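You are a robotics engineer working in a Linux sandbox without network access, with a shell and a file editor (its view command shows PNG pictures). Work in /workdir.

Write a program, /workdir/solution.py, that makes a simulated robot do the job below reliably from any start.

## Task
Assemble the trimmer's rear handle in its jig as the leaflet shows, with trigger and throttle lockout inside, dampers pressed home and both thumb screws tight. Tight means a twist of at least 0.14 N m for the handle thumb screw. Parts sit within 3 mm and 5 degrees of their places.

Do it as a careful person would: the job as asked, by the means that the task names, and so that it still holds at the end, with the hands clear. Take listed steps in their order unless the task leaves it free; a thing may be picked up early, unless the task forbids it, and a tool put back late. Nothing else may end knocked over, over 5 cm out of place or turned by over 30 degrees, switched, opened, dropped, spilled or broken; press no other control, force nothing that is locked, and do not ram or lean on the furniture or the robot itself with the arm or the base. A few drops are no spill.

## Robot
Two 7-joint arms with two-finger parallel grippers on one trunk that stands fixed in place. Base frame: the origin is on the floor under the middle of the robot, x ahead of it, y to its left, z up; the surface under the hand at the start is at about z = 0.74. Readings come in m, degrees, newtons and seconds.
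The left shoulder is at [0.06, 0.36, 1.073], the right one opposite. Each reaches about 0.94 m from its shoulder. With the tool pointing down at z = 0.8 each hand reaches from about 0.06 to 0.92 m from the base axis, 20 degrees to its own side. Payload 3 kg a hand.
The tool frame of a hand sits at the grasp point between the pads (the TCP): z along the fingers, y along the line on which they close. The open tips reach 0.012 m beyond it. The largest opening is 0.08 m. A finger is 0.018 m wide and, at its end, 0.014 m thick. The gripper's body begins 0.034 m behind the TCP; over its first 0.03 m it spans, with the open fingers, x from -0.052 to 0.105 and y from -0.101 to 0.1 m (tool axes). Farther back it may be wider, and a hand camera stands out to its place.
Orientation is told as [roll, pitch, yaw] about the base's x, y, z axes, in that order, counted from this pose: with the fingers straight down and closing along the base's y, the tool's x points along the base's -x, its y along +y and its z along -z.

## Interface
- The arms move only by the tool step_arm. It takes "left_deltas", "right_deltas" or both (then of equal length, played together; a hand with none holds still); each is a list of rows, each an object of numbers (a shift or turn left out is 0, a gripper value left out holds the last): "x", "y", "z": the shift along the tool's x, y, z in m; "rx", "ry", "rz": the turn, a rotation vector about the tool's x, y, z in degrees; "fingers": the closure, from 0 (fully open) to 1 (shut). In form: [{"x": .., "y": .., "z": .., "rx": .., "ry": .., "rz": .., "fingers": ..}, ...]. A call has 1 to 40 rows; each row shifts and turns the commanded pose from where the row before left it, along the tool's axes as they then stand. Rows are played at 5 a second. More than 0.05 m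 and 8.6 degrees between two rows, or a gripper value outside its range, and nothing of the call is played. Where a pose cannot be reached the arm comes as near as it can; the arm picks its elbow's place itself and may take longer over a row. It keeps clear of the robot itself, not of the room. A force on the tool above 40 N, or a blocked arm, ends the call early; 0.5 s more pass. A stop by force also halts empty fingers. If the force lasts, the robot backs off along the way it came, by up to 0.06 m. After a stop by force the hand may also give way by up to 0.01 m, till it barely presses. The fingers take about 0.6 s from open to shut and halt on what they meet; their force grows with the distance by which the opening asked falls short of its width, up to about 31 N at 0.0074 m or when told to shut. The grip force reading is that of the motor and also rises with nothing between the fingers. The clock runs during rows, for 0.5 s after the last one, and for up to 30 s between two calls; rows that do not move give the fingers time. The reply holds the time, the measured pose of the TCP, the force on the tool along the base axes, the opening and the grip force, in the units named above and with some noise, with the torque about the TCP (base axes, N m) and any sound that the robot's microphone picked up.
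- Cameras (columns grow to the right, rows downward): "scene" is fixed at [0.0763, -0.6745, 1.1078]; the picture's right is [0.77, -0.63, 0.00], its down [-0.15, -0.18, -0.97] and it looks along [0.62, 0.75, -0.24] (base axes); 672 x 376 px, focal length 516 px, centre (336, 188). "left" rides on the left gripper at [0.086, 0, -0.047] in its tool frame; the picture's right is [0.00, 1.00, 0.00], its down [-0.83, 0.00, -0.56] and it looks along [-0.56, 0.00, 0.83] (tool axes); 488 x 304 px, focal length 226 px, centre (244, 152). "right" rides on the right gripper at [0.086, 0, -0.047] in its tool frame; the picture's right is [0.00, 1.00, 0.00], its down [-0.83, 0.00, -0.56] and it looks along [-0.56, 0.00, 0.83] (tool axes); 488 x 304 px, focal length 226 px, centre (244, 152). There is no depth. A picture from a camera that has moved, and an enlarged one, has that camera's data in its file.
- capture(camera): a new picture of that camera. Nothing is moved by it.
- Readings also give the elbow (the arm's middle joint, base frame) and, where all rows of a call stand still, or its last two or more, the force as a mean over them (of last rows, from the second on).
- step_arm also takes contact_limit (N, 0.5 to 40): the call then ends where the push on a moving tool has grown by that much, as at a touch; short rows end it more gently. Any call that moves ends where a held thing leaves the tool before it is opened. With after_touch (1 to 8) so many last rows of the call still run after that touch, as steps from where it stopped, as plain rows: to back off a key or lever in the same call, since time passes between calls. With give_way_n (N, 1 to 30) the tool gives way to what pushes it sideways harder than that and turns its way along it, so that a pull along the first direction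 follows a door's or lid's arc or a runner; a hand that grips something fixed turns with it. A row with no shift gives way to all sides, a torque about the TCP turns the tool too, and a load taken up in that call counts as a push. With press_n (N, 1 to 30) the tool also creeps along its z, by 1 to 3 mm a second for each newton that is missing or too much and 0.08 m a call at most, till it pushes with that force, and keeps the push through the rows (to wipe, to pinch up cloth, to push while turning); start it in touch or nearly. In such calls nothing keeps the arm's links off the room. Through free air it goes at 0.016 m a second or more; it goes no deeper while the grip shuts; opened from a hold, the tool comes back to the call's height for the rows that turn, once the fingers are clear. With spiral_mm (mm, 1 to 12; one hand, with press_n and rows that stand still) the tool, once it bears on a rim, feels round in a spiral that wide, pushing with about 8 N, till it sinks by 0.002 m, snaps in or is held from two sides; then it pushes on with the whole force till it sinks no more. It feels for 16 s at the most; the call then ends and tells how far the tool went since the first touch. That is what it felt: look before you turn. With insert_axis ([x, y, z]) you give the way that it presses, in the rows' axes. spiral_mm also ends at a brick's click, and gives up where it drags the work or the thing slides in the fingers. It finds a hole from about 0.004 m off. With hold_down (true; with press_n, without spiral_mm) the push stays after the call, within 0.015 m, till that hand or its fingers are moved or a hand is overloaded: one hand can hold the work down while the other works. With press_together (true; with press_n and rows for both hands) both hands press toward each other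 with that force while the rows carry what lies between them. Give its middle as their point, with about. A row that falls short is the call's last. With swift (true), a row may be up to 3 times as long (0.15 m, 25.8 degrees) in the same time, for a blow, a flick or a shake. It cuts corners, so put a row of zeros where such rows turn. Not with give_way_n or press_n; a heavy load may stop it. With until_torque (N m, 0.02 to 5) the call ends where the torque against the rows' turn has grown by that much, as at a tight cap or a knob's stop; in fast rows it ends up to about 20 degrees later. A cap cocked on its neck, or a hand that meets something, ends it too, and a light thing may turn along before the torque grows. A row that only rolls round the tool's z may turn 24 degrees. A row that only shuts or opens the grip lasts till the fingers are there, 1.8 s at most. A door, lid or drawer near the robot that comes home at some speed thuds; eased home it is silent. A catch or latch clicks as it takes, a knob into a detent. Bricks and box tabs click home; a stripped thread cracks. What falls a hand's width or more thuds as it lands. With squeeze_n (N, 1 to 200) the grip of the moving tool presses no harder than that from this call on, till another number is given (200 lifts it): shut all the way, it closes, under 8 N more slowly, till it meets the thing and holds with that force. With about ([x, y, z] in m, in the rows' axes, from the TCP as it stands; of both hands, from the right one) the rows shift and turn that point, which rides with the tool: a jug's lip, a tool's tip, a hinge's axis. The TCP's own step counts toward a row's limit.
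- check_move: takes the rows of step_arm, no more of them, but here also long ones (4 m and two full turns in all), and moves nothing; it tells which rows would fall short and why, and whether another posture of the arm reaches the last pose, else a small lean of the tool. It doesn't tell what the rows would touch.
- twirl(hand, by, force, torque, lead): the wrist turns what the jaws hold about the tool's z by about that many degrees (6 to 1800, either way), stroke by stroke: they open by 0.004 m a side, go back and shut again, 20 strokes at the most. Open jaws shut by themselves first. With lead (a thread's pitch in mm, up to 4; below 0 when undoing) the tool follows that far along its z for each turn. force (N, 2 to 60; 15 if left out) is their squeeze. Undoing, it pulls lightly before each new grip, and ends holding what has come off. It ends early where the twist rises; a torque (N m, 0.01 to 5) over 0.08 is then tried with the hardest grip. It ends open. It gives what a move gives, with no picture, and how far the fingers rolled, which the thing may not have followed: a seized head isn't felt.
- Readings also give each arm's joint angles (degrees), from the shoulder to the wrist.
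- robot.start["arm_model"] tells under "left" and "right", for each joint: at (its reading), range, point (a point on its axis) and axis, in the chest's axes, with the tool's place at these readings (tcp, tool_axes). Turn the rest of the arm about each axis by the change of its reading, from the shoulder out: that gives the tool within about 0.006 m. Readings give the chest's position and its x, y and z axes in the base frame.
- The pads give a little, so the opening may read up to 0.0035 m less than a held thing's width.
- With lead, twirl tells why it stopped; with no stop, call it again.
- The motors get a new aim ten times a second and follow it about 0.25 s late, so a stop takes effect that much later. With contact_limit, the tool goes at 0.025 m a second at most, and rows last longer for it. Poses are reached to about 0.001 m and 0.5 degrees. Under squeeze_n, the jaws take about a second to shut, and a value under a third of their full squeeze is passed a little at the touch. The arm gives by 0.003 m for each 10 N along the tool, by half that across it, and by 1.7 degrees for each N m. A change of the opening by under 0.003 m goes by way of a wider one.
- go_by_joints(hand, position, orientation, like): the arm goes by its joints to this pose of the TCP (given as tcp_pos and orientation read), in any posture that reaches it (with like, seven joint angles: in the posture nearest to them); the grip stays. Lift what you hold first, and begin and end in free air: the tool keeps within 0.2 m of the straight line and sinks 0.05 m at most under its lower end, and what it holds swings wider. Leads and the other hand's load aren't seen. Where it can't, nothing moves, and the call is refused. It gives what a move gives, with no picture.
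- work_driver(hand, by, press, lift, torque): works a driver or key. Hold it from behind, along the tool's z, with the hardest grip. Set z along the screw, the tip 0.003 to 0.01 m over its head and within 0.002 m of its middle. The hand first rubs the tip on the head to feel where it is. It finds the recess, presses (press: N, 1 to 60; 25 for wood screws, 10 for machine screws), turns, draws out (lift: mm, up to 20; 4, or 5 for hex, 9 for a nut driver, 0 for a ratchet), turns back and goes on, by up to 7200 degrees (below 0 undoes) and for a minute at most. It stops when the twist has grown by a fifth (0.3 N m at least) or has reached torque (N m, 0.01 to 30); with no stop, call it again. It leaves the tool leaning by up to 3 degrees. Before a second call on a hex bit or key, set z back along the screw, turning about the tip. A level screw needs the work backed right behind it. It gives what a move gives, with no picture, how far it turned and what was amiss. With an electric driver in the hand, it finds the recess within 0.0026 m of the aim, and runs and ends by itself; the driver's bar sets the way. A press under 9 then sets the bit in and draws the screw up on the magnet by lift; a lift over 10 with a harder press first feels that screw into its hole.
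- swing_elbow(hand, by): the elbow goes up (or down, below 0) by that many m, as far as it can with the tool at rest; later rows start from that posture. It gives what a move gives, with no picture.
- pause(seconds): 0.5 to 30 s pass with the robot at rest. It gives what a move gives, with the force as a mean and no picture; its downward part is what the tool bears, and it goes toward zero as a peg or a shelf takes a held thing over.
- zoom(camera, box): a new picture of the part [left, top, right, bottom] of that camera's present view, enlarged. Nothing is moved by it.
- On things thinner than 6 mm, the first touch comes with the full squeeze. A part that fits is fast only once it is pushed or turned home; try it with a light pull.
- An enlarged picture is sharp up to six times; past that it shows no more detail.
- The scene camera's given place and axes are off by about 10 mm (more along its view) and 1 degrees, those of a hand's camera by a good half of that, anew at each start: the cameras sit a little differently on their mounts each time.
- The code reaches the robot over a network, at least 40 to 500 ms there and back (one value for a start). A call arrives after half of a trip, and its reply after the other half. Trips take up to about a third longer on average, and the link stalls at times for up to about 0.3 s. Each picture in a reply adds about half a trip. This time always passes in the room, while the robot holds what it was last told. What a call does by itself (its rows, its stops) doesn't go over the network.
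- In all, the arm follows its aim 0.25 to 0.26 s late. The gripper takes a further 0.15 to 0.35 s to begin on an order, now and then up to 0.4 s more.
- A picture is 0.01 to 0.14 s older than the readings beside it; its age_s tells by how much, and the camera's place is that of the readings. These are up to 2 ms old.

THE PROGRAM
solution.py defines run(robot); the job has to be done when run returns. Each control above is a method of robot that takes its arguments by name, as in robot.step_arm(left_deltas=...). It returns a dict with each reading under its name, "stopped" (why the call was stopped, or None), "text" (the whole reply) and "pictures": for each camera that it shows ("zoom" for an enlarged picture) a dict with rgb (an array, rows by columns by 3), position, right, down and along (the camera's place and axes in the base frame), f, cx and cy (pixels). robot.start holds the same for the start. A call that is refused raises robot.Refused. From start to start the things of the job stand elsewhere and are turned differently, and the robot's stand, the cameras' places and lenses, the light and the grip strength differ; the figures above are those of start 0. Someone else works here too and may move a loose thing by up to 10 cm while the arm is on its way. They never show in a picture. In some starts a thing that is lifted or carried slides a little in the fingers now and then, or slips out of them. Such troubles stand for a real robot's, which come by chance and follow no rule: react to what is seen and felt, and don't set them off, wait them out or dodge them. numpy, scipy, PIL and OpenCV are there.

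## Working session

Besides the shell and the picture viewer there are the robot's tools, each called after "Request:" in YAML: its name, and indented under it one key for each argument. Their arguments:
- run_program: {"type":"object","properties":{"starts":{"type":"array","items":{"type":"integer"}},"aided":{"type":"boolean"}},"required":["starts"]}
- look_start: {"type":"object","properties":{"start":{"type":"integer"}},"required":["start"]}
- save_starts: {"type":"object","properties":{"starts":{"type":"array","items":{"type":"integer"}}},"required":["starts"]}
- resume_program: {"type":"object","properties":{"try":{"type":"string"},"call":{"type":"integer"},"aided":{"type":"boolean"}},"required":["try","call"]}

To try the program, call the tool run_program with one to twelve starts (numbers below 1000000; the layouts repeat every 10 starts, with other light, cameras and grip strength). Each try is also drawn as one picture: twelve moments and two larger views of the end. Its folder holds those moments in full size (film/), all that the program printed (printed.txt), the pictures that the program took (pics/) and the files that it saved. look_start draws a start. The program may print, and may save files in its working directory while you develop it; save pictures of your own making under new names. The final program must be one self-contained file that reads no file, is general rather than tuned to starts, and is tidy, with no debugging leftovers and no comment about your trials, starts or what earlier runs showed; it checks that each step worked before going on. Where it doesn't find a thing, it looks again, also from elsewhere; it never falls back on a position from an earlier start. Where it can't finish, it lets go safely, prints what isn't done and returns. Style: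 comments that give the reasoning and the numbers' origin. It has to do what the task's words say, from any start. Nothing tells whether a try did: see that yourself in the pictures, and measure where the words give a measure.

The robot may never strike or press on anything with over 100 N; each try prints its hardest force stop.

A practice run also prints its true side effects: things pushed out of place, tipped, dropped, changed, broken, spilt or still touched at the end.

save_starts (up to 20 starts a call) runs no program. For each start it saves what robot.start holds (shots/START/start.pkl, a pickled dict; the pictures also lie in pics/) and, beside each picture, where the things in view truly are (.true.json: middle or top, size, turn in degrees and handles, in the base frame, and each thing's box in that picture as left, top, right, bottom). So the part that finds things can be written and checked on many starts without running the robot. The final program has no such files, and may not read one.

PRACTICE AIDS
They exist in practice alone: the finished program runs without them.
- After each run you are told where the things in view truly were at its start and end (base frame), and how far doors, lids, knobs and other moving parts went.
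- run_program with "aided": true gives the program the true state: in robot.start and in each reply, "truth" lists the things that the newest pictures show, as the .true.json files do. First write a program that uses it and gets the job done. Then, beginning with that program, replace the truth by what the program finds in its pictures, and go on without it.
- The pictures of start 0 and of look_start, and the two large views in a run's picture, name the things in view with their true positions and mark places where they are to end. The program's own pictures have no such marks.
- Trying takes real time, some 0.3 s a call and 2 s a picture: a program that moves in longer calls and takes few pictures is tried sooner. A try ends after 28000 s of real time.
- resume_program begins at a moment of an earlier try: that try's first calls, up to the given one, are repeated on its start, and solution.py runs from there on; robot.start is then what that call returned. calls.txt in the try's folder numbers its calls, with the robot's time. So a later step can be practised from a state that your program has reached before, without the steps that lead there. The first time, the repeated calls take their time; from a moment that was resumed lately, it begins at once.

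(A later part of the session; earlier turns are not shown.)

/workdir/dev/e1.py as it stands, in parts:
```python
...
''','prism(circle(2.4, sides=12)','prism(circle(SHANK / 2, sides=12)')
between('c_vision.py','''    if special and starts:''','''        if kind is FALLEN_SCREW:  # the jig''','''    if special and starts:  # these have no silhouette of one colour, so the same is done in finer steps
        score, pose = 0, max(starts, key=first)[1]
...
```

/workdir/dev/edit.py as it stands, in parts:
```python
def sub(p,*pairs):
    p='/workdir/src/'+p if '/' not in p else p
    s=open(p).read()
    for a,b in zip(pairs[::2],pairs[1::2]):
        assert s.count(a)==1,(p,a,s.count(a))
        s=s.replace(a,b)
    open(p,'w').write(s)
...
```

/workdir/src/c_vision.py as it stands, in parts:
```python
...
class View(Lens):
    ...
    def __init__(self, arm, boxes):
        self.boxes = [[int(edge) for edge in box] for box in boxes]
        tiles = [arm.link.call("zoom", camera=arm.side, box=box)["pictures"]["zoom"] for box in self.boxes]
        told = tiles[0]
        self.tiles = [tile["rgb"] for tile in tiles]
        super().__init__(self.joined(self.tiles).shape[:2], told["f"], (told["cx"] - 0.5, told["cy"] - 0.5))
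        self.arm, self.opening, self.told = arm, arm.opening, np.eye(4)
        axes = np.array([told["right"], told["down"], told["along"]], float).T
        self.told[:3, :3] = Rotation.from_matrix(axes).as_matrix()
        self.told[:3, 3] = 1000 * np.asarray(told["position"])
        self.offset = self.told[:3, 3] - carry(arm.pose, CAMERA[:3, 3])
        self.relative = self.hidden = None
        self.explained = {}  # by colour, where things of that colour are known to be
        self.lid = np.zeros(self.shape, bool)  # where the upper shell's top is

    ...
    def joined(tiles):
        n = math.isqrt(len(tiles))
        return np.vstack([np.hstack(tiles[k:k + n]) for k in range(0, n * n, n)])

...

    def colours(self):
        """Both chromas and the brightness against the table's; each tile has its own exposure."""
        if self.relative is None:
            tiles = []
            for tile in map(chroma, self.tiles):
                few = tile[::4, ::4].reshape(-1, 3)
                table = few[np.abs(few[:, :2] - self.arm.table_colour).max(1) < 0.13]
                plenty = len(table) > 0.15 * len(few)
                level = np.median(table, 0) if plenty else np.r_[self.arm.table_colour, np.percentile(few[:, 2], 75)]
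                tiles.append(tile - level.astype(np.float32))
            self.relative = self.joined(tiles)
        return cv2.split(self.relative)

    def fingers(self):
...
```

```bash
cd /workdir; cat src/d_arm.py; cat dev/drop.py; cat dev/mk_drop.sh; cat dev/rec.py
```

```text
# ---------------------------------------------------------------- moving

FINGERS_DOWN = np.diag([-1.0, 1.0, -1.0, 1.0])
TABLE = 740.0
CRUISE = TABLE + 100  # the TCP's least height on the way: what it holds then clears the bench's tallest things


def note(*things):
    print(*things)


class Trouble(Exception):
    """A step did not go as planned; the job decides whether to try it again."""


class Missing(Exception):
    """The job can't be finished."""


def hand(x, y, z, yaw=0.0, pitch=0.0):
    """A tool pose. A positive pitch raises the camera's side and points the fingers that way."""
    return frame(x, y, z, yaw, pitch) @ FINGERS_DOWN


def pitch_of(tool):
    return math.degrees(math.atan2(tool[2, 0], -tool[2, 2]))


class Link:
    """The robot and its latest reply."""

    def __init__(self, robot):
        self.robot, self.reply, self.heard = robot, robot.start, ""

    def call(self, control, **arguments):
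        try:
            reply = getattr(self.robot, control)(**arguments)
        except self.robot.Refused as refusal:
            raise Trouble(f"{control} was refused: {refusal}") from refusal
        self.heard += str(reply.get("heard") or "")
        if "time_s" in reply:  # a picture comes without readings
            self.reply = reply
        return reply


class Arm:
    def __init__(self, link, side):
        self.link, self.side = link, side
        self.sign = 1 if side == "left" else -1
        self.shoulder = np.array([60.0, 360.0 * self.sign, 1073.0])
        self.mount = np.eye(4)  # the true camera in the frame of the told one
        self.offset = np.zeros(3)  # the told camera places are shifted so far against the tool's readings
        self.calibrated, self.table_colour = False, None
        self.held_width = None  # the opening's reading while a part is held
        self.cramped = False  # whether a move has fallen short since the posture was last set
        self.room = Heights(leaflet_from(915))  # until the bench is mapped: the nearest that the leaflet may stand

    def read(self, name):
        return self.link.reply[f"{self.side}_{name}"]

    @property
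    def pose(self):
        pose = frame(*(1000 * np.array(self.read("tcp_pos"))))
        pose[:3, :3] = Rotation.from_euler("xyz", self.read("orientation"), degrees=True).as_matrix()
        return pose @ FINGERS_DOWN

    @property
    def opening(self):
        return 1000 * self.read("opening")

    def stretch(self, tools):
        """The wrist's distance from the shoulder, 719 mm at the most by the arm's model: the wrist lies
        207 mm behind the TCP and 88 mm off the tool's axis."""
        axis = tools[..., :3, 2]
        flange = tools[..., :3, 3] - 207 * axis - self.shoulder
        along = (flange * axis).sum(-1)
        return np.hypot(np.linalg.norm(flange - along[..., None] * axis, axis=-1) - 88, along)

    def twist(self, tools):
        """The last joint's turn from the middle of its range, which ends 164 degrees either way."""
        bearing = np.arctan2(tools[..., 1, 3] - self.shoulder[1], tools[..., 0, 3] - self.shoulder[0])
        return wrap(np.degrees(np.arctan2(-tools[..., 0, 1], tools[..., 1, 1]) - bearing) + 45 * self.sign)

    def reaches(self, tools):
        return (self.stretch(tools) < 713) & (np.abs(self.twist(tools)) < 152)

    def rows(self, poses, step=45.0):
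        """Rows that lead in straight lines from the present pose through these."""
        rows, now = [], self.pose
        for pose in poses:
            change = as_six(inv(now) @ pose)
            count = int(max(np.linalg.norm(change[:3]) / step, np.linalg.norm(change[3:]) / 8)) + 1
            for k in range(count):
                shift = nudge(change * k / count)[:3, :3].T @ change[:3] / count / 1000
                rows.append(dict(zip(("x", "y", "z", "rx", "ry", "rz"), map(float, [*shift, *change[3:] / count]))))
            now = pose
        return rows

    def play(self, rows, **options):
        """Plays the rows; returns why they stopped early, or None."""
        for start in range(0, len(rows), 40):
            reply = self.link.call("step_arm", **{f"{self.side}_deltas": rows[start:start + 40]}, **options)
            if self.held_width and self.opening < min(self.held_width / 2, 6):
                self.held_width = None
                raise Trouble("the part has slipped out of the fingers")
            if reply["stopped"]:
                return reply["stopped"]
        return None

    def miss(self, pose):
        """How far the tool is from the pose: the shift along the base's axes, and the angle."""
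        return pose[:3, 3] - self.pose[:3, 3], np.linalg.norm(as_six(inv(self.pose) @ pose)[3:])

    def move(self, *poses, opening=None, step=45.0):
        """Moves through free air."""
        for _ in range(3):
            rows = self.rows(poses, step) + [{"z": 0.0}]
            if opening is not None:
                rows[0]["fingers"] = 1 - opening / 80
            stopped = self.play(rows)
            if stopped:
                raise Trouble(f"the {self.side} arm {stopped}")
            shift, angle = self.miss(poses[-1])
            if np.linalg.norm(shift) < 2.5 and angle < 1.5:
                return
            if np.linalg.norm(shift) > 25 or angle > 15:
                break
            poses = poses[-1:]
        self.cramped = True
        raise Trouble(f"the {self.side} arm fell {np.linalg.norm(shift):.0f} mm and {angle:.0f} degrees short")

    def lower(self, goal, limit):
        """Straight down to the goal in short rows; returns whether a touch of that force ended it."""
        stopped = self.play(self.rows([goal], 2.0) + [{"z": 0.0}], contact_limit=limit)
        note('    lower', self.miss(goal)[0], self.read('ft_force'), stopped and stopped[:40], self.link.reply.get('heard'))
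        return bool(stopped)

    def press(self, force, rows=({"z": 0.0},) * 10, **options):
        """Bears straight down with that force."""
        self.play(list(rows), press_n=force, insert_axis=[float(v) for v in -self.pose[2, :3]], **options)
        note('    pressed', force, options, self.read('ft_force'), self.link.reply.get('heard'), (self.link.reply['stopped'] or '')[28:130])

    def feel(self, touch, force=4):
        """Sets the shut fingertips down where a surface is expected; returns how much lower it is."""
        self.travel(raised(touch, 12), opening=0)
        if not self.lower(raised(touch, -10), 2):
            sunk = np.inf
        else:
            self.press(force)  # after a stop the hand backs off a little, so only now do the tips rest on it
            sunk = self.miss(touch)[0][2]
        self.move(raised(touch, 30))
        note('  felt', sunk)
        return sunk

    def align(self, pose, within, point=(0, 0, 0), tries=12):
        """Brings a point of the tool over its place. The joints stick and slip by about a millimetre,
        but the readings are ten times finer, so part of the miss is made up until it is small."""
        for _ in range(tries):
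            shift, angle = self.miss(pose)
            if np.linalg.norm((carry(pose, point) - carry(self.pose, point))[:2]) < within \
                    and abs(shift[2]) < 1 and angle < 0.7:
                return
            self.play(self.rows([self.pose @ nudge(0.6 * as_six(inv(self.pose) @ pose))]))

    def route(self, goal, load=None):
        """Poses up, across and down to the goal. The turn goes the way the last joint allows, and the
        way is drawn in where it would leave the reach or swing the load (points in the tool's frame)
        out toward the leaflet."""
        start = self.pose
        height = max(start[2, 3], goal[2, 3], CRUISE)
        bearings = [math.degrees(math.atan2(*(pose[:2, 3] - self.shoulder[:2])[::-1])) for pose in (start, goal)]
        turn = self.twist(goal) - self.twist(start) + bearings[1] - bearings[0]
        lean = pitch_of(goal) - pitch_of(start)
        distance = np.linalg.norm(goal[:2, 3] - start[:2, 3])
        if distance < 15 and abs(turn) < 10 and abs(lean) < 5:
            return [goal]
        poses = [raised(start, min(CRUISE, height) - start[2, 3])] if start[2, 3] < CRUISE - 5 else []
        low, high = max(start[2, 3], CRUISE), max(goal[2, 3], CRUISE)
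        count = int(max(distance / 42, math.hypot(turn, lean) / 7.5)) + 1
        for share in np.arange(1, count + 1) / count:
            x, y = start[:2, 3] + share * (goal[:2, 3] - start[:2, 3])
            pose = hand(x, y, low + share * (high - low), yaw_of(start) + share * turn, pitch_of(start) + share * lean)
            if load is not None:
                limit = max(carry(start, load)[:, 0].max(), carry(goal, load)[:, 0].max())
                pose[0, 3] -= max(0.0, carry(pose, load)[:, 0].max() - max(limit, 930))
            while self.stretch(pose) > 714 or pose[0, 3] > 700 and not self.room.clears(pose, 80, 10):
                pose[:2, 3] += 0.005 * (self.shoulder[:2] - pose[:2, 3])
            poses.append(pose)
        return poses + [goal]

    def travel(self, goal, load=None, opening=None):
        """With a load the arm goes at half its pace."""
        joints = np.abs(self.read("joint angles"))
        if load is None and (self.cramped or joints[2] > 70 or joints[4] > 135):
            self.unwind()
        self.move(*self.route(goal, load), opening=opening, step=45.0 if load is None else 22.5)

    def unwind(self):
        """Near the poses where two joints line up, the arm may wind itself toward their stops. High over
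        the bench's front edge it is set back to a plain posture: elbow up, third and fifth joint at zero."""
        note('  unwind', self.side, self.read('joint angles'))
        self.cramped, high = False, raised(self.pose, max(0, 980 - self.pose[2, 3]))
        high[0, 3] = min(high[0, 3], 660)
        self.play(self.rows([raised(self.pose, max(0, CRUISE - self.pose[2, 3])), high]))
        self.link.call("go_by_joints", hand=self.side, position=[0.6, 0.36 * self.sign, 1.0], orientation=[0, 0, 0],
                       like=[0, 10, 0, 120, 0, 50, 0])

    def viewpoint(self, point, turn, pitch, distance):
        """The reachable pose that looks at the point most nearly as asked. turn counts from the arm's
        bearing toward its own side; at 180 the camera is between the hand and the robot."""
        yaw = math.degrees(math.atan2(point[1] - self.shoulder[1], point[0] - self.shoulder[0])) - self.sign * turn
        options = [(abs(more) / 25 + abs(p - pitch) / 12 + (d - distance) / 60, eye_on(point, yaw + more, p, d))
                   for more in range(-90, 91, 15) for p in range(-20, 56, 6) for d in distance + np.arange(0, 181, 30)]
        for _, pose in sorted(options, key=first):
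            if self.reaches(pose) and self.stretch(pose) < 705 and pose[2, 3] > CRUISE and self.room.clears(pose, 80, 15):
                return pose
        raise Trouble(f"the {self.side} camera can't be turned on {np.round(point)}")

    def park(self):
        """Out of the other arm's way and out of the light, but not so near that the upper arm stands upright."""
        goal = hand(520, 620 * self.sign, 950, yaw_of(self.pose))
        goal = hand(*goal[:3, 3], yaw_of(goal) + np.clip(self.twist(goal), -120, 120) - self.twist(goal))
        if np.linalg.norm(self.miss(goal)[0]) > 20:
            self.travel(goal)

    def set_opening(self, opening, **options):
        self.play([{"fingers": float(np.clip(1 - opening / 80, 0, 1))}], **options)

    def look_wide(self, times=2):
        """The whole picture, enlarged so many times."""
        width, height = 488 // times, 304 // times
        return View(self, [(x, y, x + width, y + height) for y in range(0, 304, height) for x in range(0, 488, width)])

    def look(self, points, margin=6.0):
        """A picture enlarged as far as these points, with a margin in mm, still fit into it."""
        told = self.link.robot.start["pictures"][self.side]
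        camera = self.pose @ CAMERA @ self.mount
        seen = carry(inv(camera), points)
        pixels = Lens((304, 488), told["f"], (244, 152)).pixels(seen).clip(0, (488, 304))
        low, high = pixels.min(0), pixels.max(0)
        need = (high - low + 2 * margin * told["f"] / np.median(seen[:, 2])) / (61, 38)
        size = np.clip(np.ceil(need.max()), 1, 8) * np.array([61, 38])
        corner = np.round((low + high - size) / 2).clip(0, (488, 304) - size)
        return View(self, [(*corner, *corner + size)])


def eye_on(point, yaw, pitch, distance):
    """The tool pose whose camera looks straight at the point from that distance."""
    turned = hand(0, 0, 0, yaw, pitch)
    return frame(*(point - carry(turned @ CAMERA, (0, 0, distance)))) @ turned


# ---- development only: lets parts fall on purpose, to practise the recovery
import random as _rnd
_ji2=Job.__init__
def _jinit2(s,robot):
    global _KINDS,_MODES,_TIMES,_P,TRIES
    _ji2(s,robot)
    k,m,_TIMES,_P=_CONFIGS[_rnd.Random(int(1e4*robot.start['left_tcp_pos'][0])+_SEED).randrange(len(_CONFIGS))]
    _KINDS,_MODES=k.split(','),m.split(','); TRIES=max(20,6*_TIMES+8); note('CONFIG',k,m,_TIMES,_P)
Job.__init__=_jinit2
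_bring=Job.bring; _DROPS={}; _N=[0]
def bring(self,goal,height):
    hold=self.hold; kind=hold.part.kind; arm=hold.arm
    rng=_rnd.Random(int(1e4*self.link.robot.start['left_tcp_pos'][0])+1000*_N[0]+100000*_SEED)
    _N[0]+=1
    if _DROPS.get(id(hold.part),0)<_TIMES and (kind.name in _KINDS or _KINDS==['all']) and hold.upright and rng.random()<_P:
        _DROPS[id(hold.part)]=_DROPS.get(id(hold.part),0)+1
        mode=rng.choice(_MODES)
        arm.move(raised(arm.pose,24),step=6)
        load=carry(hold.pose,kind.solid.vertices)
        if mode=='lie':
            rest=self.bench.rests(hold.part,self.bench.heights(hold.part))[0]
            p=pitch_of(arm.pose)
            opts=[hand(*rest[:2,3],TABLE+(48 if kind is not SCREW else 55),yaw,p+55 if p<15 else p-50) for yaw in range(0,360,20)]
            arm.travel(rng.choice([o for o in opts if arm.reaches(o) and arm.stretch(o)<690]),load)
            rows=[{'fingers':0.4}]
        elif mode=='way':
            rows=arm.rows(arm.route(raised(hold.tool_for(goal),height+15),load),22.5)
            k=rng.randrange(min(len(rows)-1,max(2,len(rows)//3)),len(rows)); arm.play(rows[:max(0,k-39)]); rows=rows[max(0,k-39):k+1]; rows[max(0,len(rows)-2)]['fingers']=0.2
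        else:
            arm.travel(frame(rng.uniform(-8,8),rng.uniform(-8,8),height+rng.uniform(0,15))@hold.tool_for(goal),load); rows=[{'fingers':0.4}]
        arm.play(rows); note('DROPPED',kind.name,mode); arm.play([{'fingers':1.0},{'z':0.}])
    _bring(self,goal,height)
Job.bring=bring
_open=Job.open_steps
_attempt=Job.attempt
def attempt(self,kind,seat):
    if len(_REC[0].log)>_CAP: raise Missing('cap')
    return _attempt(self,kind,seat)
Job.attempt=attempt
_locate=Bench.locate
def locate(self,kind,point):
    if len(_REC[0].log)>_CAP+40: raise Missing('cap')
    return _locate(self,kind,point)
Bench.locate=locate
_search=Bench.search
def search(self,part):
    for n,k,r in _REC[0].log[-12:]:
        if isinstance(r,dict):
            T=r.get('truth',[]); T=T if isinstance(T,list) else T.get('things',T)
            if any(t['centre'][2]<0.5 for t in T): raise Missing('floor')
    return _search(self,part)
Bench.search=search
def open_steps(self): return [k for k in _open(self) if _KINDS==['all'] or STEPS[k][0].name in _KINDS or STEPS[k][0].name+'-' in _KINDS]
Job.open_steps=open_steps
#!/bin/sh
# mk_drop.sh "[(kinds,modes,times,prob),...]" seed cap
/workdir/dev/build.sh rec drop; echo "_CONFIGS=$1; _SEED=${2:-0}; _CAP=${3:-600}" >> /workdir/solution.py
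cd /workdir; dev/py -c "exec(open(\"/workdir/solution.py\").read())"


# ---- development only: records every reply, view and fit
import pickle as _pk, time as _tm, traceback as _tb, sys as _sys
_run=run; _VIEWS=[]; _FITS=[]; _JOB=[]; _REC=[]
class _Rec:
    def __init__(s,robot): s._r=robot; s.start=robot.start; s.Refused=robot.Refused; s.log=[]
    def __getattr__(s,name):
        def f(**k):
            try: r=getattr(s._r,name)(**k)
            except s._r.Refused as e: s.log.append((name,k,str(e))); raise
            q=dict(r); q['pictures']={n:dict(p,rgb=cv2.imencode('.png',p['rgb'])[1]) for n,p in r['pictures'].items()} if name=='zoom' else {}
            s.log.append((name,k,q)); return r
        return f
_vi=View.__init__
def _vinit(s,arm,tiles):
    _vi(s,arm,tiles); s.id=len(_VIEWS); n=len(_REC[0].log)
    _VIEWS.append((arm.side,list(range(n-len(tiles),n)),_sys._getframe(1 if _sys._getframe(1).f_code.co_name[:4]!='look' else 2).f_code.co_name))
View.__init__=_vinit
_refine=refine
_recog=recognise
def recognise(kind,views,guess,heights):
    n=len(_FITS); out=_recog(kind,views,guess,heights); del _FITS[n:]
    _FITS.append((kind.name,[v.id for v in views],guess,(),{"parts":[(p.kind.name,p.pose,p.lost) for p in _JOB[0].bench.parts]},out[::-1],"recognise")); return out
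def refine(kind,views,pose,*a,**k):
    out=_refine(kind,views,pose,*a,**k)
    _FITS.append((kind.name,[v.id for v in views],pose,a,{},out,_sys._getframe(1).f_code.co_name)); return out
_ji=Job.__init__
def _jinit(s,robot): _ji(s,robot); _JOB.append(s)
Job.__init__=_jinit
def _meta():
    j=_JOB[0]
    return dict(views=_VIEWS,fits=_FITS,jig=j.bench.jig,offsets={a.side:a.offset for a in j.arms},arms={a.side:(a.mount,None,a.table_colour) for a in j.arms},parts=[(p.kind.name,p.pose,p.seat) for p in j.bench.parts],others=j.bench.others,bare=j.bench.bare)
def run(robot):
    rec=_Rec(robot); _REC.append(rec); t=_tm.process_time()
    try: _run(rec)
    except Exception as e: print(repr(e)); note(_tb.format_exc())
    print('calls',len(rec.log),'cpu',round(_tm.process_time()-t,1))
    import resource; print('MB',resource.getrusage(resource.RUSAGE_SELF).ru_maxrss//1024)
    _pk.dump((robot.start,rec.log),open('log.pkl','wb')); _pk.dump(_meta(),open('meta.pkl','wb'))
    open('notes.txt','w').write('\n'.join(_NOTES)+'\n')
_NOTES=[]
def note(*things):
    def s(t):
        if isinstance(t,np.ndarray): return '['+' '.join(f'{v:.2f}'.rstrip('0').rstrip('.') for v in t.ravel())+']'
        if isinstance(t,(float,np.floating)): return f'{t:.2f}'
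        return str(t)
    _NOTES.append(f'{len(_REC[0].log):3d} '+' '.join(map(s,things)))
```

```bash
cd /workdir; rm -rf src_033; cp -r src src_033; cat > dev/e3.py <<'EOF'
from edit import *
sub('c_vision.py','''    def colours(self):
        """Both chromas and the brightness against the table's; each tile has its own exposure."""
        if self.relative is None:
            tiles = []
            for tile in map(chroma, self.tiles):
                few = tile[::4, ::4].reshape(-1, 3)
                table = few[np.abs(few[:, :2] - self.arm.table_colour).max(1) < 0.13]
                plenty = len(table) > 0.15 * len(few)
                level = np.median(table, 0) if plenty else np.r_[self.arm.table_colour, np.percentile(few[:, 2], 75)]
                tiles.append(tile - level.astype(np.float32))
            self.relative = self.joined(tiles)
        return cv2.split(self.relative)
''','''    @functools.lru_cache(3)  # they take much memory, so they are kept for the latest views only
    def colours(self):
        """Both chromas and the brightness against the table's; each tile has its own exposure."""
        tiles = []
        for tile in map(chroma, self.tiles):
            few = tile[::4, ::4].reshape(-1, 3)
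            table = few[np.abs(few[:, :2] - self.arm.table_colour).max(1) < 0.13]
            plenty = len(table) > 0.15 * len(few)
            level = np.median(table, 0) if plenty else np.r_[self.arm.table_colour, np.percentile(few[:, 2], 75)]
            tiles.append(tile - level.astype(np.float32))
        return cv2.split(self.joined(tiles))
''','self.relative = self.hidden = None','self.hidden = None')
EOF
cd dev; cat edit.py; ./py e3.py; grep -n "relative" *.py | head; ./mk_drop.sh "[('thumb screw,upper shell-','way,way,seat',2,1)]" 11 520
```

```text
def sub(p,*pairs):
    p='/workdir/src/'+p if '/' not in p else p
    s=open(p).read()
    for a,b in zip(pairs[::2],pairs[1::2]):
        assert s.count(a)==1,(p,a,s.count(a))
        s=s.replace(a,b)
    open(p,'w').write(s)
def between(p,a,b,new):
    p='/workdir/src/'+p
    s=open(p).read(); assert s.count(a)==1,(a,s.count(a)); i=s.index(a); j=s.index(b,i) if b else len(s)
    open(p,'w').write(s[:i]+new+s[j:])
e3.py:4:        if self.relative is None:
e3.py:12:            self.relative = self.joined(tiles)
e3.py:13:        return cv2.split(self.relative)
e3.py:25:''','self.relative = self.hidden = None','self.hidden = None')
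2225 solution.py
```

Request:
run_program:
  starts: [30,31,32,33,34,36]
  aided: true

```text
start 30: the program ran to its end; ended at 1250 s after 539 calls; force stops 0; side effects: none; picture: runs/034_start30/film.png
truly, at the start (base frame, m): upper handle shell middle [0.823, 0.277, 0.747], turned 61.0 degrees; throttle trigger middle [0.604, 0.191, 0.749], turned 40.0 degrees; throttle lockout lever middle [0.582, 0.339, 0.749], turned 49.0 degrees; return spring middle [0.758, -0.198, 0.749], turned 31.0 degrees; stop switch middle [0.83, -0.155, 0.749], turned -46.0 degrees; throttle cable guide middle [0.629, -0.225, 0.749], turned -140.0 degrees; vibration damper middle [0.671, -0.248, 0.749], turned 23.0 degrees; vibration damper middle [0.722, -0.23, 0.749], turned 90.0 degrees; handle thumb screw middle [0.899, -0.304, 0.757], turned -135.0 degrees; handle thumb screw middle [0.893, -0.139, 0.757], turned 56.0 degrees; line eyelet middle [0.665, -0.41, 0.75], turned -90.0 degrees; line eyelet middle [0.665, -0.485, 0.75], turned -84.0 degrees; lower handle shell middle [0.769, 0.001, 0.763], turned -90.0 degrees; screw block middle [0.85, -0.25, 0.753], turned -90.0 degrees; line head housing middle [0.795, -0.48, 0.761], turned -80.0 degrees; feed spring middle [0.67, -0.59, 0.747], turned -90.0 degrees
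truly, at the end (base frame, m): upper handle shell middle [0.769, 0.002, 0.773], turned -90.0 degrees; throttle trigger middle [0.604, 0.191, 0.749], turned 40.0 degrees; throttle lockout lever middle [0.582, 0.339, 0.749], turned 49.0 degrees; return spring middle [0.758, -0.198, 0.749], turned 31.0 degrees; stop switch middle [0.826, -0.153, 0.749], turned -47.0 degrees; throttle cable guide middle [0.629, -0.225, 0.749], turned -140.0 degrees; vibration damper middle [0.671, -0.248, 0.749], turned 23.0 degrees; vibration damper middle [0.722, -0.23, 0.749], turned 90.0 degrees; handle thumb screw middle [0.839, -0.177, 0.757], turned -111.0 degrees; handle thumb screw middle [0.75, -0.069, 0.777], turned 94.0 degrees; feed spring middle [0.67, -0.59, 0.747], turned -90.0 degrees; line eyelet middle [0.665, -0.485, 0.75], turned -84.0 degrees; line eyelet middle [0.665, -0.41, 0.75], turned -90.0 degrees; cracked pulley middle [0.795, 0.695, 0.756], turned -90.0 degrees; line head housing middle [0.795, -0.48, 0.761], turned -80.0 degrees; scrap tray middle [0.81, 0.86, 0.754], turned -90.0 degrees
Trying again: the part has slipped out of the fingers.
Trying again: the part has slipped out of the fingers.
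Trying again: the fingers met something over the thumb screw.
Trying again: the fingers met something over the thumb screw.
Trying again: the fingers met something over the thumb screw.
Trying again: the fingers met something over the thumb screw.
Trying again: the fingers met something over the thumb screw.
Stopped: cap. Not done: thumb screw.
calls 539 cpu 252.4
MB 745

start 31: the program ran to its end; ended at 759 s after 284 calls; force stops 0; side effects: none; picture: runs/034_start31/film.png
truly, at the start (base frame, m): upper handle shell middle [0.943, 0.315, 0.747], turned -163.0 degrees; throttle trigger middle [0.684, 0.379, 0.749], turned 6.0 degrees; throttle lockout lever middle [0.657, 0.228, 0.749], turned 73.0 degrees; return spring middle [0.641, -0.15, 0.749], turned 121.0 degrees; stop switch middle [0.738, -0.27, 0.749], turned 87.0 degrees; throttle cable guide middle [0.884, -0.131, 0.749], turned -173.0 degrees; vibration damper middle [0.662, 0.107, 0.749], turned -43.0 degrees; vibration damper middle [0.587, -0.138, 0.749], turned -5.0 degrees; handle thumb screw middle [0.805, -0.152, 0.757], turned 81.0 degrees; handle thumb screw middle [0.786, -0.357, 0.757], turned -124.0 degrees; lower handle shell middle [0.769, 0.001, 0.763], turned -90.0 degrees
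truly, at the end (base frame, m): upper handle shell middle [0.769, 0.001, 0.773], turned -90.0 degrees; throttle trigger middle [0.684, 0.379, 0.749], turned 6.0 degrees; throttle lockout lever middle [0.657, 0.228, 0.749], turned 73.0 degrees; stop switch middle [0.738, -0.27, 0.749], turned 87.0 degrees; throttle cable guide middle [0.884, -0.131, 0.749], turned -173.0 degrees; vibration damper middle [0.662, 0.107, 0.749], turned -43.0 degrees; vibration damper middle [0.587, -0.138, 0.749], turned -5.0 degrees; handle thumb screw middle [0.751, -0.069, 0.777], turned 84.0 degrees; handle thumb screw middle [0.736, 0.092, 0.777], turned -71.0 degrees; feed spring middle [0.67, -0.59, 0.747], turned -90.0 degrees; line eyelet middle [0.665, -0.485, 0.75], turned -84.0 degrees; line eyelet middle [0.665, -0.41, 0.75], turned -90.0 degrees; cracked pulley middle [0.795, 0.695, 0.756], turned -90.0 degrees; line head housing middle [0.795, -0.48, 0.761], turned -80.0 degrees; scrap tray middle [0.81, 0.86, 0.754], turned -90.0 degrees; friction plate middle [0.905, 0.695, 0.747], turned -90.0 degrees
Trying again: the part has slipped out of the fingers.
Trying again: the part has slipped out of the fingers.
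The handle is assembled and both thumb screws are tight.
calls 284 cpu 31.9
MB 566

start 32: the program ran to its end; ended at 740 s after 263 calls; force stops 0; side effects: none; picture: runs/034_start32/film.png
truly, at the start (base frame, m): upper handle shell middle [0.886, 0.07, 0.747], turned -78.0 degrees; throttle trigger middle [0.727, 0.025, 0.749], turned 168.0 degrees; throttle lockout lever middle [0.681, 0.173, 0.749], turned 131.0 degrees; return spring middle [0.621, -0.096, 0.749], turned 80.0 degrees; stop switch middle [0.716, -0.394, 0.749], turned -2.0 degrees; throttle cable guide middle [0.643, -0.286, 0.749], turned -61.0 degrees; vibration damper middle [0.614, -0.239, 0.749], turned 57.0 degrees; vibration damper middle [0.763, -0.367, 0.749], turned -168.0 degrees; handle thumb screw middle [0.695, -0.138, 0.757], turned 35.0 degrees; handle thumb screw middle [0.939, -0.282, 0.757], turned 42.0 degrees
truly, at the end (base frame, m): upper handle shell middle [0.818, -0.199, 0.773], turned -90.0 degrees; throttle trigger middle [0.727, 0.025, 0.749], turned 168.0 degrees; throttle lockout lever middle [0.681, 0.173, 0.749], turned 131.0 degrees; return spring middle [0.621, -0.096, 0.749], turned 80.0 degrees; stop switch middle [0.716, -0.394, 0.749], turned -2.0 degrees; throttle cable guide middle [0.643, -0.286, 0.749], turned -61.0 degrees; vibration damper middle [0.614, -0.239, 0.749], turned 57.0 degrees; vibration damper middle [0.763, -0.367, 0.749], turned -168.0 degrees; handle thumb screw middle [0.785, -0.109, 0.777], turned 158.0 degrees; handle thumb screw middle [0.801, -0.27, 0.777], turned -86.0 degrees; scrap tray middle [0.86, 0.66, 0.754], turned -90.0 degrees; cracked pulley middle [0.845, 0.495, 0.756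], turned -90.0 degrees
Trying again: the part has slipped out of the fingers.
The handle is assembled and both thumb screws are tight.
calls 263 cpu 30.2
MB 399

start 33: the program ran to its end; ended at 1134 s after 486 calls; force stops 0; side effects: none; picture: runs/034_start33/film.png
truly, at the start (base frame, m): upper handle shell middle [0.785, 0.108, 0.747], turned -106.0 degrees; throttle trigger middle [0.625, -0.098, 0.749], turned 156.0 degrees; throttle lockout lever middle [0.653, 0.219, 0.749], turned -90.0 degrees; return spring middle [0.883, -0.136, 0.749], turned -112.0 degrees; stop switch middle [0.728, -0.461, 0.749], turned 9.0 degrees; throttle cable guide middle [0.622, -0.317, 0.749], turned -13.0 degrees; vibration damper middle [0.762, -0.306, 0.749], turned -1.0 degrees; vibration damper middle [0.612, -0.488, 0.749], turned -50.0 degrees; handle thumb screw middle [0.693, -0.296, 0.757], turned -166.0 degrees; handle thumb screw middle [0.778, -0.356, 0.757], turned 104.0 degrees; line eyelet middle [0.665, -0.56, 0.75], turned -90.0 degrees; line eyelet middle [0.665, -0.635, 0.75], turned -84.0 degrees; screw block middle [0.85, -0.4, 0.753], turned -90.0 degrees; line head housing middle [0.795, -0.63, 0.761], turned -80.0 degrees; lower handle shell middle [0.769, -0.149, 0.763], turned -90.0 degrees; feed spring middle [0.67, -0.74, 0.747], turned -90.0 degrees
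truly, at the end (base frame, m): upper handle shell middle [0.769, -0.149, 0.773], turned -90.0 degrees; throttle trigger middle [0.625, -0.098, 0.749], turned 156.0 degrees; throttle lockout lever middle [0.653, 0.219, 0.749], turned -90.0 degrees; return spring middle [0.883, -0.136, 0.749], turned -112.0 degrees; stop switch middle [0.728, -0.461, 0.749], turned 9.0 degrees; throttle cable guide middle [0.622, -0.317, 0.749], turned -13.0 degrees; vibration damper middle [0.762, -0.306, 0.749], turned -1.0 degrees; vibration damper middle [0.612, -0.488, 0.749], turned -50.0 degrees; handle thumb screw middle [0.751, -0.219, 0.777], turned 68.0 degrees; handle thumb screw middle [0.735, -0.058, 0.777], turned -177.0 degrees; line eyelet middle [0.665, -0.635, 0.75], turned -84.0 degrees; line eyelet middle [0.665, -0.56, 0.75], turned -90.0 degrees; feed spring middle [0.67, -0.74, 0.747], turned -90.0 degrees; line head housing middle [0.795, -0.63, 0.761], turned -80.0 degrees; cracked pulley middle [0.795, 0.545, 0.756], turned -90.0 degrees; scrap tray middle [0.81, 0.71, 0.754], turned -90.0 degrees
Trying again: the part has slipped out of the fingers.
Trying again: the part has slipped out of the fingers.
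Trying again: the fingers met something over the thumb screw.
The handle is assembled and both thumb screws are tight.
calls 486 cpu 66.8
MB 444

start 34: the program ran to its end; ended at 1200 s after 567 calls; force stops 0; side effects: none; picture: runs/034_start34/film.png
truly, at the start (base frame, m): upper handle shell middle [0.839, 0.283, 0.747], turned -169.0 degrees; throttle trigger middle [0.653, 0.173, 0.749], turned -119.0 degrees; throttle lockout lever middle [0.796, 0.14, 0.749], turned -27.0 degrees; return spring middle [0.723, 0.144, 0.749], turned -117.0 degrees; stop switch middle [0.698, -0.256, 0.749], turned 88.0 degrees; throttle cable guide middle [0.654, -0.165, 0.749], turned 50.0 degrees; vibration damper middle [0.659, -0.385, 0.749], turned -53.0 degrees; vibration damper middle [0.619, -0.381, 0.749], turned -60.0 degrees; handle thumb screw middle [0.788, -0.251, 0.757], turned 168.0 degrees; handle thumb screw middle [0.798, -0.435, 0.757], turned -45.0 degrees; line eyelet middle [0.665, -0.46, 0.75], turned -90.0 degrees
truly, at the end (base frame, m): upper handle shell middle [0.768, -0.049, 0.773], turned -90.0 degrees; throttle trigger middle [0.653, 0.173, 0.749], turned -119.0 degrees; throttle lockout lever middle [0.796, 0.14, 0.749], turned -27.0 degrees; return spring middle [0.723, 0.144, 0.749], turned -117.0 degrees; stop switch middle [0.698, -0.256, 0.749], turned 88.0 degrees; throttle cable guide middle [0.654, -0.165, 0.749], turned 50.0 degrees; vibration damper middle [0.659, -0.385, 0.749], turned -53.0 degrees; vibration damper middle [0.619, -0.381, 0.749], turned -60.0 degrees; handle thumb screw middle [0.75, -0.12, 0.777], turned 105.0 degrees; handle thumb screw middle [0.743, 0.01, 0.769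], turned -95.0 degrees; feed spring middle [0.67, -0.64, 0.747], turned -90.0 degrees; line eyelet middle [0.665, -0.535, 0.75], turned -84.0 degrees; line eyelet middle [0.665, -0.46, 0.75], turned -90.0 degrees; cracked pulley middle [0.795, 0.645, 0.756], turned -90.0 degrees; line head housing middle [0.795, -0.53, 0.761], turned -80.0 degrees; scrap tray middle [0.81, 0.81, 0.754], turned -90.0 degrees
Trying again: the part has slipped out of the fingers.
Trying again: the fingers met something over the thumb screw.
Trying again: the fingers met something over the thumb screw.
Trying again: the fingers met something over the thumb screw.
Trying again: the fingers met something over the thumb screw.
Trying again: the fingers met something over the thumb screw.
Trying again: the fingers met something over the thumb screw.
Trying again: the part has slipped out of the fingers.
Stopped: cap. Not done: thumb screw.
calls 567 cpu 217.5
MB 684

start 36: the program ran to its end; ended at 872 s after 385 calls; force stops 0; side effects: none; picture: runs/034_start36/film.png
truly, at the start (base frame, m): upper handle shell middle [0.873, 0.179, 0.747], turned -89.0 degrees; throttle trigger middle [0.67, 0.058, 0.749], turned 178.0 degrees; throttle lockout lever middle [0.669, 0.195, 0.749], turned 164.0 degrees; return spring middle [0.773, -0.385, 0.749], turned -124.0 degrees; stop switch middle [0.585, -0.512, 0.749], turned 105.0 degrees; throttle cable guide middle [0.609, -0.079, 0.749], turned -29.0 degrees; vibration damper middle [0.711, -0.4, 0.749], turned 109.0 degrees; vibration damper middle [0.627, -0.266, 0.749], turned 169.0 degrees; handle thumb screw middle [0.792, -0.306, 0.757], turned -16.0 degrees; handle thumb screw middle [0.639,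 -0.191, 0.757], turned -108.0 degrees; line eyelet middle [0.665, -0.56, 0.75], turned -90.0 degrees; line eyelet middle [0.665, -0.635, 0.75], turned -84.0 degrees; screw block middle [0.85, -0.4, 0.753], turned -90.0 degrees; lower handle shell middle [0.769, -0.149, 0.763], turned -90.0 degrees; line head housing middle [0.795, -0.63, 0.761], turned -80.0 degrees
truly, at the end (base frame, m): upper handle shell middle [0.768, -0.149, 0.773], turned -90.0 degrees; throttle trigger middle [0.67, 0.058, 0.749], turned 178.0 degrees; throttle lockout lever middle [0.669, 0.195, 0.749], turned 164.0 degrees; return spring middle [0.773, -0.385, 0.749], turned -124.0 degrees; stop switch middle [0.585, -0.512, 0.749], turned 105.0 degrees; throttle cable guide middle [0.609, -0.079, 0.749], turned -29.0 degrees; vibration damper middle [0.711, -0.4, 0.749], turned 109.0 degrees; vibration damper middle [0.627, -0.266, 0.749], turned 169.0 degrees; handle thumb screw middle [0.75, -0.22, 0.777], turned 3.0 degrees; handle thumb screw middle [0.715, -0.089, 0.797], turned -4.0 degrees; line eyelet middle [0.665, -0.56, 0.75], turned -90.0 degrees; line head housing middle [0.795, -0.63, 0.761], turned -80.0 degrees; cracked pulley middle [0.795, 0.545, 0.756], turned -90.0 degrees; scrap tray middle [0.81, 0.71, 0.754], turned -90.0 degrees; screw block middle [0.85, -0.4, 0.753], turned -90.0 degrees; friction plate middle [0.905, 0.545, 0.747], turned -90.0 degrees
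Trying again: the part has slipped out of the fingers.
Trying again: the part has slipped out of the fingers.
Stopped: the thumb screw is nowhere to be seen. Not done: thumb screw.
calls 385 cpu 86.2
MB 411
```

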